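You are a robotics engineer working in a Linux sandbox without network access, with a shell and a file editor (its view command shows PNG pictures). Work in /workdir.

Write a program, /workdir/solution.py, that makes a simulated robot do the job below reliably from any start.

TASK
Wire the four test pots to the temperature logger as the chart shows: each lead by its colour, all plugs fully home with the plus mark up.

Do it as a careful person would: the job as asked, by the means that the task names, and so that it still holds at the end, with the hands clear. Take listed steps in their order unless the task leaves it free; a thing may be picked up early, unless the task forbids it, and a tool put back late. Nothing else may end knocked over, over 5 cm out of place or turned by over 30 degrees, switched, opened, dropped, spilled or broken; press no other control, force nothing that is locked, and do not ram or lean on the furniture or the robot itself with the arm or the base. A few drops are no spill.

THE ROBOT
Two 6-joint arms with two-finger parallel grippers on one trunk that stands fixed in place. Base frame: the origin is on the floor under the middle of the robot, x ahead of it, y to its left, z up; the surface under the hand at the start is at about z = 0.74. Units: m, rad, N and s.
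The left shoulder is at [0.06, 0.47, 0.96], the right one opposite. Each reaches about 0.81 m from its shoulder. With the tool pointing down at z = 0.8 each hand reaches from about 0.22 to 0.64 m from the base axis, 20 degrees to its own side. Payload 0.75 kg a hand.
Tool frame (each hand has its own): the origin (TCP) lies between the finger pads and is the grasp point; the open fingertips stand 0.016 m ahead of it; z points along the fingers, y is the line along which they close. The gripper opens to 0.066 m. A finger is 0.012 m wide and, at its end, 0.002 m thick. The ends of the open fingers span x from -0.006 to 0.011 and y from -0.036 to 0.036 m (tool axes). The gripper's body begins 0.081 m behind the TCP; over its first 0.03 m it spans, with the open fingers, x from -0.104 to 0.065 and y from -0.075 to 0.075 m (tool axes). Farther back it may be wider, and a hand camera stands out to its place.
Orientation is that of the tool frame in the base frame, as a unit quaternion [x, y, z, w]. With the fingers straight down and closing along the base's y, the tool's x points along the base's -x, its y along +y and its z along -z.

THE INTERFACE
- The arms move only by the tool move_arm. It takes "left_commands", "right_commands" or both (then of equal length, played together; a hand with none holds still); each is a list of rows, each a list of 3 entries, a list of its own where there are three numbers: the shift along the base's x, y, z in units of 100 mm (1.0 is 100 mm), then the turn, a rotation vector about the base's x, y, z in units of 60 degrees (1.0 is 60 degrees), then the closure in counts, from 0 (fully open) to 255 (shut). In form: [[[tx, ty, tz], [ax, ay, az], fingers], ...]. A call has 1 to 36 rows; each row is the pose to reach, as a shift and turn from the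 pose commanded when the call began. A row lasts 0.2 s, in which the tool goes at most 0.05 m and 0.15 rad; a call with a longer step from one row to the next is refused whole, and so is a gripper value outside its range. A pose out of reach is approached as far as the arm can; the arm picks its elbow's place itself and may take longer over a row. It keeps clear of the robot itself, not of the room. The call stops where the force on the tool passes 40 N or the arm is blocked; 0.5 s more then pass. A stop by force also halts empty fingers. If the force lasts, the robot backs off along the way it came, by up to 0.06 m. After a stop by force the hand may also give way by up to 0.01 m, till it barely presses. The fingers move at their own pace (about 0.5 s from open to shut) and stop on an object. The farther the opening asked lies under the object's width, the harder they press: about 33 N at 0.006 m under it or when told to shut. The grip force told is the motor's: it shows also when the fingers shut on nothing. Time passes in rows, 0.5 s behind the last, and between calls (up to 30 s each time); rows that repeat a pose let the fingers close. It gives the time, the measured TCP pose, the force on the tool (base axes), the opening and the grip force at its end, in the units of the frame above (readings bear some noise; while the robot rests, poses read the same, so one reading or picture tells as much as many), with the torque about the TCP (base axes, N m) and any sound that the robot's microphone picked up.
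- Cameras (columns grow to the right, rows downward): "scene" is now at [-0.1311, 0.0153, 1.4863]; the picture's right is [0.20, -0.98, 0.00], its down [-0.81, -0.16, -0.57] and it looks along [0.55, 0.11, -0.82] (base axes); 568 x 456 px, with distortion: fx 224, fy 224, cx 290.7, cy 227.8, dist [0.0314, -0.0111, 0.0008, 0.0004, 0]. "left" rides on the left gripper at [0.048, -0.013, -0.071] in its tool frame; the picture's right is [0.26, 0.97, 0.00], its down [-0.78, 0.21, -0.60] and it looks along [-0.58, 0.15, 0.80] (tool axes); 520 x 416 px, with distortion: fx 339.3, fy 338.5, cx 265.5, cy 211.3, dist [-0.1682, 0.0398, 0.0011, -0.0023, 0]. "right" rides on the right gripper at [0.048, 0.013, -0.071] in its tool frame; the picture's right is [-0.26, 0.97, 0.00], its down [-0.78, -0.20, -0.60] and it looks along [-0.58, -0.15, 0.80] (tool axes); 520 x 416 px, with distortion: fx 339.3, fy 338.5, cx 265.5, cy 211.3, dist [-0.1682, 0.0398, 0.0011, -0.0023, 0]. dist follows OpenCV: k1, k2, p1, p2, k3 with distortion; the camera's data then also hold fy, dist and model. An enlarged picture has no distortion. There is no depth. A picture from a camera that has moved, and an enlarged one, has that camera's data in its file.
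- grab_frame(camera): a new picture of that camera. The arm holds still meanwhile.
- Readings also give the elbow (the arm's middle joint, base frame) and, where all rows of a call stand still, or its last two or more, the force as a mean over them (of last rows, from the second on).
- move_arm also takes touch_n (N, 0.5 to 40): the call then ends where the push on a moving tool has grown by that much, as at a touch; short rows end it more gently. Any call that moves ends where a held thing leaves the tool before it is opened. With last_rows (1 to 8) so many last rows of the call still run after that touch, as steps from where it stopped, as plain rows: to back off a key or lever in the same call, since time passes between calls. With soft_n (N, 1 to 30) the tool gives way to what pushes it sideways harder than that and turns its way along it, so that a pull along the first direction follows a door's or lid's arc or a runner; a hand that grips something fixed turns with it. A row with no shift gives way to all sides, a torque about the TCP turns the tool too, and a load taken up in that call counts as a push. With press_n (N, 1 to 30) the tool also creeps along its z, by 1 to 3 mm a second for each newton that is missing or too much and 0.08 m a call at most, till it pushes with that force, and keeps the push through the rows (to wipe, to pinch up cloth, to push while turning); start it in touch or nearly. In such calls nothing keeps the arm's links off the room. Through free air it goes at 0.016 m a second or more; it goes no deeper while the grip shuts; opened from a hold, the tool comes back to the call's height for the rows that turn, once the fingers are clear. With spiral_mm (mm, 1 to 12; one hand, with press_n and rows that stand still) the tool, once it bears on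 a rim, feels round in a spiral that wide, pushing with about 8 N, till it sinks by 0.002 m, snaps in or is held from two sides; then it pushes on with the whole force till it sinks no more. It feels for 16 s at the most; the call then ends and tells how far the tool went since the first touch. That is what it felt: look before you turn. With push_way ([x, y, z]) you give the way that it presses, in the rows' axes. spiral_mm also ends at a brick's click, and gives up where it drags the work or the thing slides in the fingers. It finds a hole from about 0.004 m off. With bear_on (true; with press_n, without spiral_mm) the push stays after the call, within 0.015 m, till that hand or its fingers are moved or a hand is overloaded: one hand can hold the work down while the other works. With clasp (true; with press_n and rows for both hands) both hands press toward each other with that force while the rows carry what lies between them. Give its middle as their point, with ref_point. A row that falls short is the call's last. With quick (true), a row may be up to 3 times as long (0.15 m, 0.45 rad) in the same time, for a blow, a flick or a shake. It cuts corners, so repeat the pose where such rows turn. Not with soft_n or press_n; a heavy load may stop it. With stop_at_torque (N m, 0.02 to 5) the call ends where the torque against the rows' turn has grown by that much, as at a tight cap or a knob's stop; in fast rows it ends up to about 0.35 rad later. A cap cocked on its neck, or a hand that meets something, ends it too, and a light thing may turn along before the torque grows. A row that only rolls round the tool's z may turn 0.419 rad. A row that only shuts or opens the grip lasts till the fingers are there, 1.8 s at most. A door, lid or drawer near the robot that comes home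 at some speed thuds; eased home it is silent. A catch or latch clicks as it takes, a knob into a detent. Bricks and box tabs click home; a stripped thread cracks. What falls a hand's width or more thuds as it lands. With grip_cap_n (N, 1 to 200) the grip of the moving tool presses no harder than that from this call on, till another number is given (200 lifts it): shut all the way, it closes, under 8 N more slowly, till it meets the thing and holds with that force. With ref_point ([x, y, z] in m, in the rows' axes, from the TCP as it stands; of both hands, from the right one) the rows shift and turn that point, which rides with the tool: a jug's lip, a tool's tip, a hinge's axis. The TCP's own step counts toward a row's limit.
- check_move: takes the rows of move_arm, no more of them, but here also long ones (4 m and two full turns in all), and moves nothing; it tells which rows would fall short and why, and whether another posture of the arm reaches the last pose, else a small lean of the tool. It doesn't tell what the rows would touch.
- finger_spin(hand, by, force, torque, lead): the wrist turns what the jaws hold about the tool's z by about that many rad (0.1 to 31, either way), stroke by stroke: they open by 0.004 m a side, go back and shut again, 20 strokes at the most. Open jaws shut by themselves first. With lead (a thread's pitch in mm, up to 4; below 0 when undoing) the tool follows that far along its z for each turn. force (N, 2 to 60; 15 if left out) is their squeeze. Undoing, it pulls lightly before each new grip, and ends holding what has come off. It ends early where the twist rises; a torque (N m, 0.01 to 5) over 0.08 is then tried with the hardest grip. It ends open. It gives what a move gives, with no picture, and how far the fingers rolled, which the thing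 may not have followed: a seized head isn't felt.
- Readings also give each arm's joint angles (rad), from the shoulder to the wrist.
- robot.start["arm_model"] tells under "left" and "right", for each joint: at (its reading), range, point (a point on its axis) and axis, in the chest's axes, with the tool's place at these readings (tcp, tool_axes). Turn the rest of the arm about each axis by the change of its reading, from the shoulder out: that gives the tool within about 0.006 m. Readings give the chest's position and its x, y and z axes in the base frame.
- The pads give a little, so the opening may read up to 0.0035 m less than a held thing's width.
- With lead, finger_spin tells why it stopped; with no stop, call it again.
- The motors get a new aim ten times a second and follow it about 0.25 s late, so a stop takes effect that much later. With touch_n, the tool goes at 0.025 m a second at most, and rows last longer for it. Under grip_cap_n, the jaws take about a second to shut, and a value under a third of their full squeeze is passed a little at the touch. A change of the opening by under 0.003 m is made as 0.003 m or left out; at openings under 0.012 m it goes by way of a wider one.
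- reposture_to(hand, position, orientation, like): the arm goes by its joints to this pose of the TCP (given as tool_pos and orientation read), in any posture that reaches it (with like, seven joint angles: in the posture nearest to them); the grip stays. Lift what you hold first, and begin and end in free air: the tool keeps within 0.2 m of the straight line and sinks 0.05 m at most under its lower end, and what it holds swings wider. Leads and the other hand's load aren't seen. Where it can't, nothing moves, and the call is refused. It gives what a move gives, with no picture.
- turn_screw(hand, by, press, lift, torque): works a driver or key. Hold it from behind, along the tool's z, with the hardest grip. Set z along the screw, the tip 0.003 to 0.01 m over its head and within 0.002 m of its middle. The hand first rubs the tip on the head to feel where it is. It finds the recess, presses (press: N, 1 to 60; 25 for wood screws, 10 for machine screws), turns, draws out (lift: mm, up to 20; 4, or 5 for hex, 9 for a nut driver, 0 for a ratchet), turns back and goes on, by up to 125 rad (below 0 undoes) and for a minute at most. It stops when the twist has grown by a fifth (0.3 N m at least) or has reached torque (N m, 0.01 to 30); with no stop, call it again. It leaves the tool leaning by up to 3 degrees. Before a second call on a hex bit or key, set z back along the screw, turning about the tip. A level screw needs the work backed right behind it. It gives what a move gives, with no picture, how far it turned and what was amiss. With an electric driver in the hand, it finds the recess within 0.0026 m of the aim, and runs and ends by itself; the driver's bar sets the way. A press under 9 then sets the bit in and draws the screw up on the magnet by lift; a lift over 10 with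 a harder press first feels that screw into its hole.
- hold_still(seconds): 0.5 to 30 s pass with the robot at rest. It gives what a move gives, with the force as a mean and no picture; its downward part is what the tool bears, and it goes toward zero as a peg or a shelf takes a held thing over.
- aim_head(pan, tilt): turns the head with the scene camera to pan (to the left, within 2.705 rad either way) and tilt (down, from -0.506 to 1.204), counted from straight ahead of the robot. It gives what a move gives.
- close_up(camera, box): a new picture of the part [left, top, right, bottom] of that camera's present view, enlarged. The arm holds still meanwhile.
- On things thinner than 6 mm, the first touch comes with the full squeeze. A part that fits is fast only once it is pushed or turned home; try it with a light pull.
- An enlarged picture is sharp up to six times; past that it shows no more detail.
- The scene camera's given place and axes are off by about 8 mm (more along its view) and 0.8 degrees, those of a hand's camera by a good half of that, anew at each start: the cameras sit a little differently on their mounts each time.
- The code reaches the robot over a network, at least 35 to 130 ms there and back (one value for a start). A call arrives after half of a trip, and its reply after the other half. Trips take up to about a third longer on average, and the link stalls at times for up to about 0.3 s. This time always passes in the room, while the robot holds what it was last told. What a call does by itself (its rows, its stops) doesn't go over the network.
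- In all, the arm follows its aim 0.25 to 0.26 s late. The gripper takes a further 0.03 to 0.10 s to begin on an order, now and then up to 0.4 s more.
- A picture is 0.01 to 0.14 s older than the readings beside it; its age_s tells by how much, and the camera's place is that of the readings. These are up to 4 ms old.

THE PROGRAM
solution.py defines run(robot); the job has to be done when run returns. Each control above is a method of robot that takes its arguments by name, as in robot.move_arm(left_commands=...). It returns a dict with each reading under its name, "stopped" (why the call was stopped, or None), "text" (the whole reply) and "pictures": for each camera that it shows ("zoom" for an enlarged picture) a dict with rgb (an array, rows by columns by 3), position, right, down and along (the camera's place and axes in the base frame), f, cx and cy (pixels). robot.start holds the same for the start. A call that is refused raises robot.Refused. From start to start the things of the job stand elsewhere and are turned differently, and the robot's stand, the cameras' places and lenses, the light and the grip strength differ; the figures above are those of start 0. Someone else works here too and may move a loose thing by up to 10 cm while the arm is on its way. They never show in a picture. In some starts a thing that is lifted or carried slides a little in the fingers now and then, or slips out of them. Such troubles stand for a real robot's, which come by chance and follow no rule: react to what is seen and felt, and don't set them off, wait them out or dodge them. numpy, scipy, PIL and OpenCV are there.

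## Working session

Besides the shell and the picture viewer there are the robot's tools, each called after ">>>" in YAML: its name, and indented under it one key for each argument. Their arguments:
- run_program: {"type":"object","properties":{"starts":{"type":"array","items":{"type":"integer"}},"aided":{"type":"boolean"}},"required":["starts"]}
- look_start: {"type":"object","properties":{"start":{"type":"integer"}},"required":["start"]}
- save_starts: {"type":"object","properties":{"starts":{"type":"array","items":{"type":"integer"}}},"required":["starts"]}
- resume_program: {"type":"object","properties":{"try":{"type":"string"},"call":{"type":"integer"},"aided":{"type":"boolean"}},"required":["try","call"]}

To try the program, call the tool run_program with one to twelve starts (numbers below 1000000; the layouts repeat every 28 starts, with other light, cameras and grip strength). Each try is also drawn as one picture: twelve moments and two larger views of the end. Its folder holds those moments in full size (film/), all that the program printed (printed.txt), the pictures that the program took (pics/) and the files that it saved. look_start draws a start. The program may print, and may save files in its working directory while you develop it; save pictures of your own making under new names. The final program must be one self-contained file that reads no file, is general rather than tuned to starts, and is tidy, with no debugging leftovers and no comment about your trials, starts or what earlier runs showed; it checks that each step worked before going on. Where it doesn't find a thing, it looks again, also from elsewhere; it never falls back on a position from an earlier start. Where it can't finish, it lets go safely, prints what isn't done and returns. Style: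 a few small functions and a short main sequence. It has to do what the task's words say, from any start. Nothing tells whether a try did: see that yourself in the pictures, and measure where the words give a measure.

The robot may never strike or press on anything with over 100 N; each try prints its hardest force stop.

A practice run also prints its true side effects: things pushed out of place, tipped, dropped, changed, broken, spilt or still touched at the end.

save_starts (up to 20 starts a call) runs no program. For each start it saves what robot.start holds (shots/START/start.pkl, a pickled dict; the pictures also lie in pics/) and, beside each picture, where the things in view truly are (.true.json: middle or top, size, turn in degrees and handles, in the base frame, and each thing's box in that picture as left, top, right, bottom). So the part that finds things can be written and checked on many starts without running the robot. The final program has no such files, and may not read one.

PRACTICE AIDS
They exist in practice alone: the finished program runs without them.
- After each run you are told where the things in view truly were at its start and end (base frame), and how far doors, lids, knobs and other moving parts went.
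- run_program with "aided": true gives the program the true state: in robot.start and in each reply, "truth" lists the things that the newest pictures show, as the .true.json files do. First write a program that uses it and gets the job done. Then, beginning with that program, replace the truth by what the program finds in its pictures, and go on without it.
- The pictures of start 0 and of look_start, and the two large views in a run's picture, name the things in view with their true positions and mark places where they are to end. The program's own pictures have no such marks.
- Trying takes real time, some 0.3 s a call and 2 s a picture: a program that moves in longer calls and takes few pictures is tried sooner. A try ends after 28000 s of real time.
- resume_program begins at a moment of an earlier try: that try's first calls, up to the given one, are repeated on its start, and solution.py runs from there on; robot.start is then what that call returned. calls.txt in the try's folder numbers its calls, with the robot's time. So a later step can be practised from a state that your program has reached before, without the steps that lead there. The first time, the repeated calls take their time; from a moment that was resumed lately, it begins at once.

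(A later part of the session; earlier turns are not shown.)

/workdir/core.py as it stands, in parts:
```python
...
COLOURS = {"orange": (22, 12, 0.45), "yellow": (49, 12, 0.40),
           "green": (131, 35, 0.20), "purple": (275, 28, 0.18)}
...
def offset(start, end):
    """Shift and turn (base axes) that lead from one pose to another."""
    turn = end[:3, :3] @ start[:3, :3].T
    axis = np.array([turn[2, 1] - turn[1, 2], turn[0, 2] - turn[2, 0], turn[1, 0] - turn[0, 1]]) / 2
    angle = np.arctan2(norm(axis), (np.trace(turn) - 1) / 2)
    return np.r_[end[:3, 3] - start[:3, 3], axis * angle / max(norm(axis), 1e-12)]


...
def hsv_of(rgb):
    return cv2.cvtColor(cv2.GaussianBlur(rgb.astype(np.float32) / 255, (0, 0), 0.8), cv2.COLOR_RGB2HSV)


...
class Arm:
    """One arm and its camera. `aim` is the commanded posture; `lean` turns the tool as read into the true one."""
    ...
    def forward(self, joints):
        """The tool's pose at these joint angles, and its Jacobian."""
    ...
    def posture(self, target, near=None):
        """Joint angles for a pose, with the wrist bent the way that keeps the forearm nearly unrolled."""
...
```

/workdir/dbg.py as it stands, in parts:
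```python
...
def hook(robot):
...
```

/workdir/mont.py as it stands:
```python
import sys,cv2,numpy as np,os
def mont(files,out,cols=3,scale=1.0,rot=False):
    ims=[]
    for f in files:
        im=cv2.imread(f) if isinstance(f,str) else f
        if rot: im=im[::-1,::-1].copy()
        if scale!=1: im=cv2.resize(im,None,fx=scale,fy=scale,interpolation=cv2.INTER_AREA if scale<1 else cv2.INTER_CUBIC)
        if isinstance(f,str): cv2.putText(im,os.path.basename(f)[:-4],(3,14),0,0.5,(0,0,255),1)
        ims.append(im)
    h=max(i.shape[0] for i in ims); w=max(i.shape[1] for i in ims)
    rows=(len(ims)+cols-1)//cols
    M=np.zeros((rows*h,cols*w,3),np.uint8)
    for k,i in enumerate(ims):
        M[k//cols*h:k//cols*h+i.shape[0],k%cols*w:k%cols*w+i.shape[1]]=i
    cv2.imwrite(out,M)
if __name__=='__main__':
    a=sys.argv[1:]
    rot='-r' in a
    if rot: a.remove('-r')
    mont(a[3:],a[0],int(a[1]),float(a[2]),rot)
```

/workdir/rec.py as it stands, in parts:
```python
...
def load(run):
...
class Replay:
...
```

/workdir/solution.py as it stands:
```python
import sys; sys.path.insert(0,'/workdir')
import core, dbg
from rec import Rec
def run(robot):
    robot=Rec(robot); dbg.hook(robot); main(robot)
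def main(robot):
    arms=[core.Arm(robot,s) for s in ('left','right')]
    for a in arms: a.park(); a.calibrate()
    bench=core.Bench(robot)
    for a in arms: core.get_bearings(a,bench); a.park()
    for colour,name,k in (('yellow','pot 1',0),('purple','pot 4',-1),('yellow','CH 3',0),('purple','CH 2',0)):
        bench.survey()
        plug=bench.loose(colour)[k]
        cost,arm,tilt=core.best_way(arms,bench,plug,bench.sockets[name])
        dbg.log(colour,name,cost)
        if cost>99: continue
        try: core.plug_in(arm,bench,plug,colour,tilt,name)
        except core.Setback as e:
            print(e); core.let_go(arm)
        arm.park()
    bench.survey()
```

```bash
cd /workdir; o=runs/012_start4; cat $o/log.txt; ls $o/ov | tail -4
```

```text
#9    sock 16 [-29.5 -24.2   2.7] [-1.3 -0.5 -5.2]
#9 bearings left [-26.6 -15.    1.1] [-0. -0. -0.] lean [-4.6  0.5 -2.7] mount [ 1.9 -0.8  3.7]
#12    sock 19 [-19.1  12.2  -2. ] [ 3.8  1.7 -1.4]
#12 bearings right [-18.7   8.9  -4.6] [-0.  0. -0.] lean [ 1.6 -1.7 -3.7] mount [ 0.3 -6.  -4.4]
#16 yellow pot 1 0.0
#16 pick left yellow 25 [462.3  98. ] -10
#18    plug [5.4 6.1 0. ] [-0.   0.   3.3] lean [-2.6  2.7 -3.6] q [1.65, -0.41, 0.55]
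#20    plug [-1.5 -1.7 -0.2] [-0.   0.  -0.3] lean [-3.3  2.7 -3.2] q [1.63, -0.57, 0.54]
#23    plug [-0.  -0.5 -0.1] [ 0.   0.  -0.1] lean [-3.5  2.1 -3.1] q [1.64, -0.6, 0.49]
#26   held [-2.7  0.3 -1.7] [-0.3 -0.3 -1.4] gap 0.024
#27  line_up pot 1 q [2.34, -0.95, 0.22]
#28    sock 2 [ 5.6  2.1 -1.1] [ 0.1 -0.  -0.3] at [-100.5   -4.    11.5] [-0.5  0.2  1. ]
#30    sock 2 [1.7 1.3 2.2] [ 0. -0. -0.] at [-60.5  -4.2  -2.1] [-0.4 -0.4  0.1]
#32    sock 2 [1.6 1.9 1.5] [ 0.  0. -0.] at [-42.   -1.8  -1.7] [-0.5  0.3 -0.9]
#34    sock 2 [0.8 0.4 0.4] [ 0. -0. -0.] at [-28.3  -0.7  -1. ] [ 0.4 -0.2  0.4]
#36    sock none at [-21.3  -0.6   0.7] [-0.2  0.5 -0.5]
#38   entered [-9.   0.2 -2.3] [-0.1  0.3 -0.1] [-10.1   3.4   1.8] held [-2.4  0.3 -1.9] [-0.6 -0.1 -1.6] q [2.01, -0.49, 0.27]
#39    push [-7.6  1.7 -2.3] [0.1 0.3 0. ] [-11.5   1.   -0.9] 
#40    push [-6.8  1.8 -2.2] [ 0.1  0.2 -0.1] [-11.   -2.3   0.3] 
#41    push [-5.5  1.6 -2.1] [ 0.2  0.2 -0.1] [-14.3   0.3  -2. ] 
#42    push [-3.5  1.7 -1.6] [-0.  -0.3  0.1] [-12.3  -2.1  -2.5] 
#43    push [-2.2  2.  -1.5] [ 0.1 -0.3  0. ] [-12.8  -2.1  -2. ] 
#44    push [-1.7  1.9 -1.5] [ 0.  -0.4 -0.1] [-16.2  -2.1  -2.6] 
#45    push [-1.5  1.9 -1.7] [ 0.  -0.3 -0.1] [-20.6   1.6  -2.7] 
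#46    push [-0.3  2.1 -1.5] [ 0.  -0.6 -0.2] [-16.9  -3.8  -0.4] 
#47    push [-0.1  2.2 -1.6] [-0.1 -0.4 -0.5] [-27.7   1.2  -1.6] 
#48    push [ 0.4  2.3 -1.6] [-0.1 -0.4 -0.5] [-30.8   0.5  -1. ] 
#49    push [ 1.5  2.2 -1.4] [ 0.1 -0.8 -0.3] [-23.1  -2.4  -2.9] 
#50    push [ 4.8  2.2 -0.7] [ 0.2 -1.1 -0.4] [-24.3  -1.7  -3.2] snap
#58 purple pot 4 0.0
#58 pick right purple 25 [ 433.4 -108.9] -20
#60    plug [ 0.3  4.1 -0.1] [ 0.  -0.   2.5] lean [ 1.5 -1.9 -3.7] q [1.52, -0.51, 0.89]
#62    plug [ 0.  -0.2  0.7] [-0.  0. -0.] lean [ 1.6 -1.9 -3.7] q [1.51, -0.52, 0.83]
#65    plug [-0.   0.1 -0.1] [ 0.  -0.  -0.1] lean [ 1.4 -2.  -3.6] q [1.53, -0.53, 0.79]
#68   held [ 0.2  0.3 -0.9] [-0.7 -1.3  1.6] gap 0.0243
#69  line_up pot 4 q [2.16, -0.51, 0.36]
#70    sock 7 [ 3.1 -0.9  8.6] [ 0.4 -1.7 -1. ] at [-100.9    2.1    1.8] [0.8 4.6 1.9]
#72    sock 2 [-1.7 -0.5 -1.3] [-0. -0. -0.] at [-55.4   3.2   2.1] [ 0.4 -1.8 -0.3]
#74    sock 2 [ 0.1 -0.4  0.7] [-0. -0.  0.] at [-41.5  -0.1  -1.9] [-0.1 -0.3 -0. ]
#76    sock 2 [ 0.5 -0.6  0.5] [-0. -0.  0.] at [-28.5   0.1  -0.7] [-0.3  0.1 -0.2]
#78    sock none at [-19.5   0.3  -1.9] [ 0.1  0.2 -0.2]
#80   entered [-9.2 -0.6 -1.4] [-0.   0.1 -0.1] [-9.9 -3.5  0.7] held [ 0.   0.3 -0.9] [-0.2 -0.5  1.6] q [1.89, -0.46, 0.41]
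#81    push [-8.1 -1.3 -1. ] [ 0.1  0.2 -0. ] [-7.9  1.4  1.7] 
#82    push [-7.3 -1.2 -1.2] [-0.   0.2 -0.2] [-14.5  -0.1  -2.5] 
#83    push [-6.  -1.4 -0.9] [-0.3 -0.   0.1] [-12.5   2.4  -2.4] 
#84    push [-3.9 -1.4 -0.7] [ 0.  -0.1  0.2] [-16.5  -0.3  -1.4] 
#85    push [-3.1 -1.5 -0.5] [-0.  -0.3  0.2] [-14.9   3.4  -2.2] 
#86    push [-2.5 -1.4 -0.6] [ 0.2 -0.4 -0.1] [-17.7   1.2  -2.1] 
#87    push [-1.8 -1.5 -0.8] [ 0.1 -0.5 -0. ] [-21.8   0.   -1.3] 
#88    push [ 1.  -1.5 -0.2] [-0.  -0.8  0.2] [-19.3   1.9  -4.5] 
#89    push [ 2.8 -1.4 -0.4] [-0.1 -0.9  0.3] [-19.7   1.5  -5. ] snap
#97 yellow CH 3 4.628872115019087
#97 pick left yellow 40 [477.5 -12.9] -20
#99    plug [-3.2 -1.1  0.8] [-0.   0.  -4.1] lean [-3.6  0.8 -3.3] q [1.4, -0.89, 0.47]
#101    plug [-0.6  0.2  0.8] [ 0. -0.  0.] lean [-3.7  0.1 -3.3] q [1.42, -0.87, 0.39]
#104    plug [-0.4  0.1 -0.1] [-0.   0.   0.3] lean [-3.5  0.1 -3.4] q [1.41, -0.86, 0.37]
#107   no plus
#107   held [-0.3  1.1 -4.9] [0.6 8.8 0.8] gap 0.024
#108  line_up CH 3 q [1.35, -1.13, 0.85]
#109   no plus
#109    sock none at [-93.6  -0.2   4.9] [1.  0.1 2.4]
#109 line_up FAILED the socket's holes are not in view
104plug.jpg
107plug.jpg
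109plug.jpg
109sockfail.jpg
```

View /workdir/runs/012_start4/film.png

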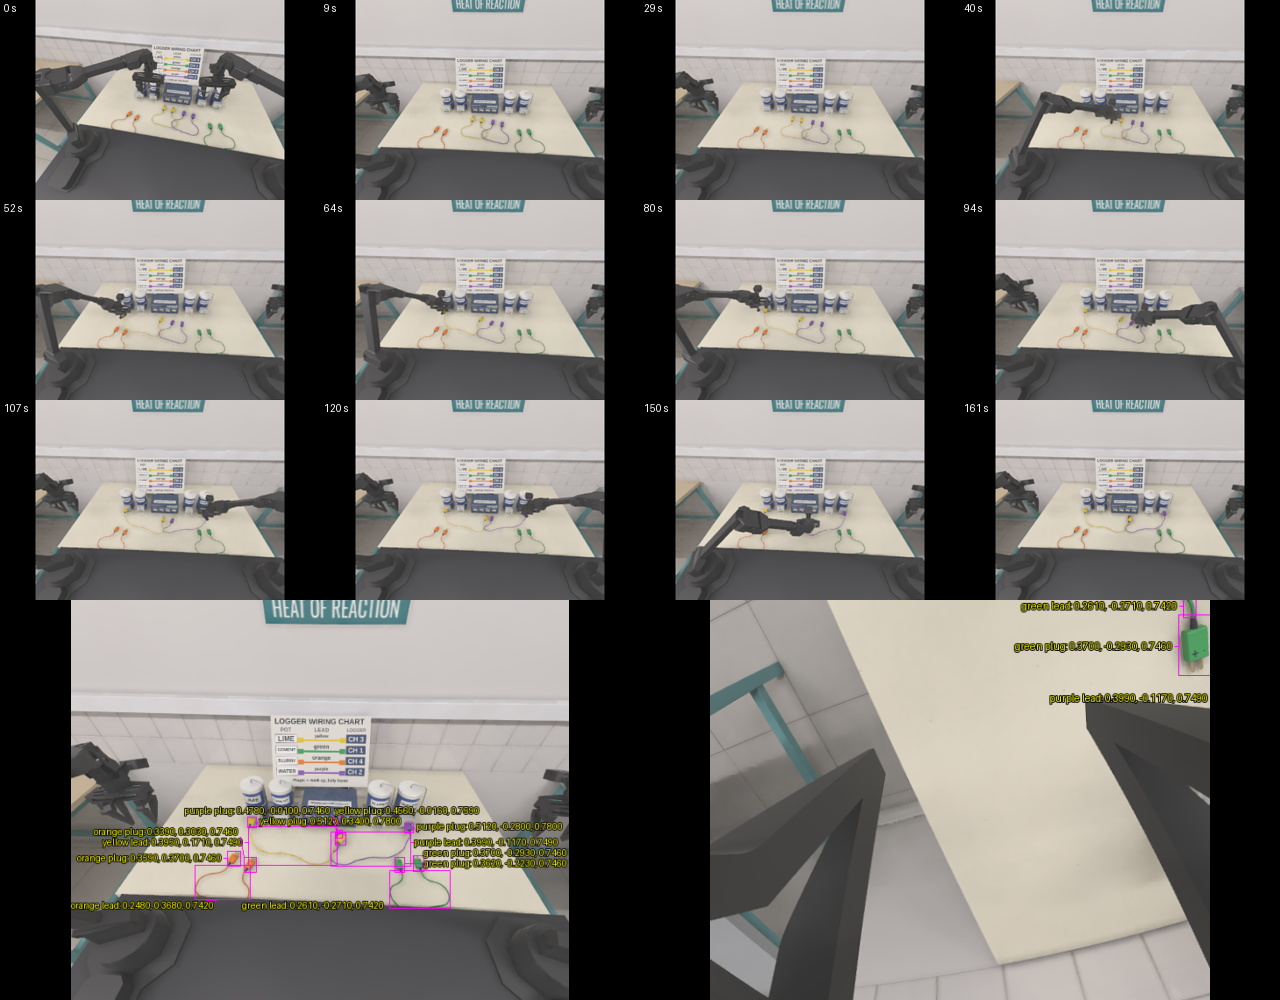

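```bash
cd /workdir; o=runs/012_start4/ov; python3 mont.py v/a.png 3 1 $o/009sock.jpg $o/028sock.jpg $o/036sockfail.jpg $o/104plug.jpg $o/107plug.jpg $o/109sockfail.jpg
```

```text
(no output)
```

View /workdir/v/a.png

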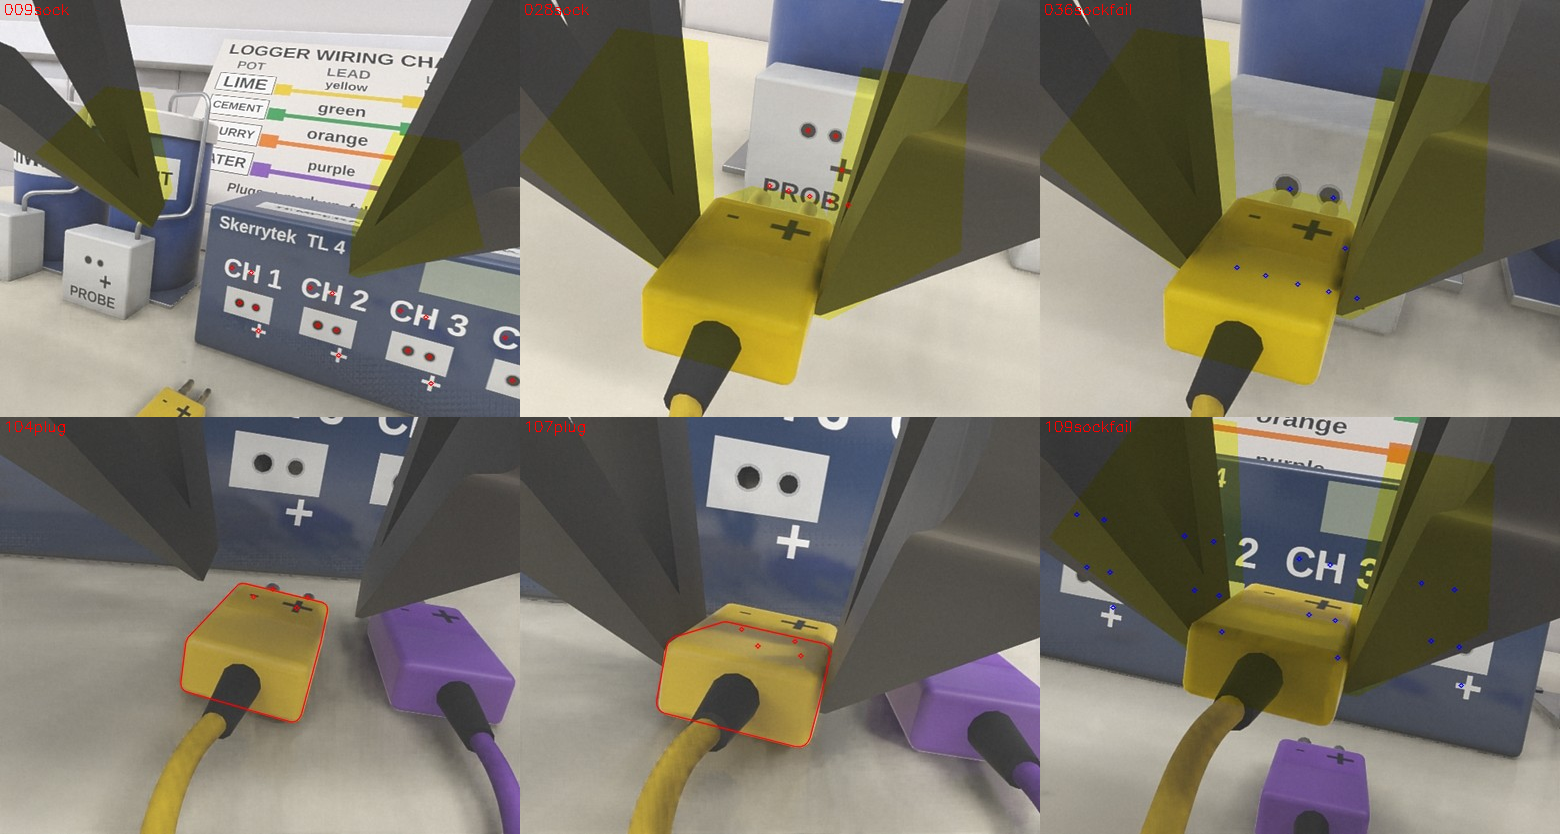

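```bash
cd /workdir; cat > t7.py <<'E'
import core,dbg,rec,sys,os,numpy as np
import solution
os.makedirs('/tmp/w',exist_ok=True); os.chdir('/tmp/w')
R=rec.Replay(sys.argv[1]); dbg.hook(R)
np.set_printoptions(formatter={'float':lambda v:'%6.1f'%v})
m0=core.Arm.move
def move(s,*T,**k):
    q0=s.joints.copy(); l0=s.aim-s.joints; goal=s.posture(T[-1]); m0(s,*T,**k)
    if np.linalg.norm(core.offset(s.forward(q0)[0],T[-1])[:3])<0.045:
        print(R.n,'lead0',l0[:3]*1000,'want',(goal-q0)*1000,'err',(s.joints-goal)*1000,'xyz',core.offset(T[-1],s.pose)[:3]*1000)
core.Arm.move=move
solution.main(R)
E
python3 t7.py 012_start4 2>&1 | head -24
```

```text
19 lead0 [   3.2   17.9   -7.2] want [  12.3   52.5  -20.8 -153.8  -12.9  189.7] err [   0.3    1.6    1.2   -3.6   -2.5   -0.7] xyz [  -0.2    0.0   -1.0]
21 lead0 [   2.6   19.0   -8.3] want [  -0.5   28.5    8.7  -26.4  -43.1   36.6] err [   0.7   -0.7    6.3    0.8    1.5    0.5] xyz [  -1.9    1.7   -1.6]
24 lead0 [   1.6   17.5    8.7] want [  -4.0   35.2  -14.9   -4.2  -24.4    6.1] err [  -3.6   -0.0   -7.7   11.5   -0.1  -18.1] xyz [   2.4   -1.1    1.9]
29 lead0 [  -3.1   19.9    7.9] want [ -73.1  106.0 -125.7  122.0  -18.8 -207.4] err [   4.9    5.0   -6.4   -9.4   -0.6   18.7] xyz [   1.4   -2.7   -0.3]
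31 lead0 [  -4.0   20.0   -9.7] want [ -35.7   29.6  -73.7  195.9   27.2 -234.1] err [  -3.2    1.3    1.3    6.6   -4.5  -13.5] xyz [  -0.0    0.7   -0.7]
33 lead0 [  -3.9   19.8   -9.7] want [ -11.1   22.6  -50.4   28.3   27.7  -31.6] err [  -1.7    3.3   -3.8   26.2    1.0  -30.4] xyz [   0.2   -0.3   -0.9]
35 lead0 [  -3.5   19.2   -8.3] want [ -17.1   12.0  -29.4   89.4    4.1 -106.6] err [   4.2   -0.5    0.6  -20.1    4.7   24.3] xyz [  -0.6   -0.3    0.0]
37 lead0 [  -3.3   19.7   -8.9] want [  -1.1   12.1  -14.8  -37.0    1.8   40.2] err [  -1.5   -2.2    3.5   -8.4   -0.8    6.7] xyz [  -0.4    1.2    0.2]
38 lead0 [  -3.0   18.0   -9.0] want [  -6.7   18.2  -34.3   44.9   11.2  -51.0] err [  -1.9    4.0    1.1   13.8   -3.1  -15.5] xyz [  -0.9    0.3   -2.2]
61 lead0 [   1.9   18.9  -13.0] want [  -3.6   30.5   -6.9   -2.6  -56.8  -25.0] err [  -1.8    0.5   -0.5    3.2    2.1   -3.1] xyz [   0.2   -0.8   -0.3]
63 lead0 [  -4.5   18.0  -10.3] want [  -0.1   28.3    1.2  -13.0  -29.4   21.0] err [  -1.7   -7.5   19.0   -2.8  -12.5    6.0] xyz [  -1.7   -2.9   -1.0]
66 lead0 [  -1.0   16.5    8.9] want [   3.5   40.9  -27.1  -10.2   -5.1   14.8] err [   2.0    3.7  -14.4    4.6   12.3   -1.1] xyz [   0.8    2.3    1.6]
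71 lead0 [  -3.5   18.3    7.8] want [ -30.0   74.5  -89.7 -202.5   -9.2  181.6] err [  -0.1    0.8   -4.6    2.6   -9.5   -1.1] xyz [   2.0    2.8    1.1]
73 lead0 [  -4.1   18.0  -10.7] want [ -36.2   33.5  -71.4  156.4   34.4 -194.3] err [   3.8    0.9    4.7  -25.6   -0.1   28.3] xyz [  -1.0   -0.5   -1.0]
75 lead0 [  -3.6   18.4  -11.8] want [ -20.1   20.6  -52.8   70.5   21.3  -89.5] err [  -1.6   -1.1    2.6    2.9   -4.4   -2.3] xyz [  -0.2   -0.3   -0.1]
77 lead0 [  -3.1   17.1   -9.0] want [ -13.6   13.0  -27.7   32.5    2.5  -47.2] err [  -1.0    5.0   -7.2   15.9    6.8  -12.2] xyz [   0.4    0.2   -1.1]
79 lead0 [  -3.4   16.7   -9.4] want [  -4.5    1.5  -11.1    8.2    5.6  -17.7] err [   0.0   -0.5   -0.4    4.7    1.4  -11.7] xyz [  -0.2    0.1    0.2]
80 lead0 [  -3.0   18.5   -9.0] want [  -9.5   16.4  -30.5   17.6    9.1  -20.1] err [   0.4    0.6    4.9   -5.7   -3.2    7.2] xyz [  -1.2   -0.6   -1.3]
100 lead0 [   2.2   18.1   -6.6] want [ -19.9   10.5   18.8   27.0  -85.5  -75.5] err [   0.2    0.8    2.8   -5.1    6.5    4.2] xyz [  -0.1    2.0   -1.6]
102 lead0 [  -3.9   19.4    9.6] want [  -2.6   30.4  -11.1   -5.1  -19.4   10.1] err [  -1.3   -1.9    0.4   -6.7   -5.4    6.1] xyz [   0.9   -0.7    1.6]
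105 lead0 [  -3.7   18.0   -4.0] want [   2.9   35.9   -3.6  -68.5   -6.2   73.1] err [   1.1   -2.3    2.2   19.5   -1.3  -18.3] xyz [  -1.8   -0.3   -0.1]
the socket's holes are not in view
Traceback (most recent call last):
  File "/workdir/t7.py", line 12, in <module>
```

```bash
cd /workdir; cat > t8.py <<'E'
from core import *
import rec
from mont import mont
L=rec.load('012_start4'); ims=[]
for k,c in ((107,'yellow'),(109,'yellow'),(72,'purple')):
    rgb=L[k][2]['pictures']['zoom']['rgb'][::-1,::-1].copy(); h=hsv_of(rgb)
    hue,sp,sat=COLOURS[c]
    ims+=[rgb[...,::-1],cv2.applyColorMap((np.clip(h[...,1]/0.8,0,1)*(abs(h[...,0]-hue)<sp)*255).astype(np.uint8),cv2.COLORMAP_JET)]
mont([i[120:360,90:420] for i in ims[0::2]+ims[1::2]],'v/a.png',3,1.3)
E
python3 t8.py
```

```text
(no output)
```

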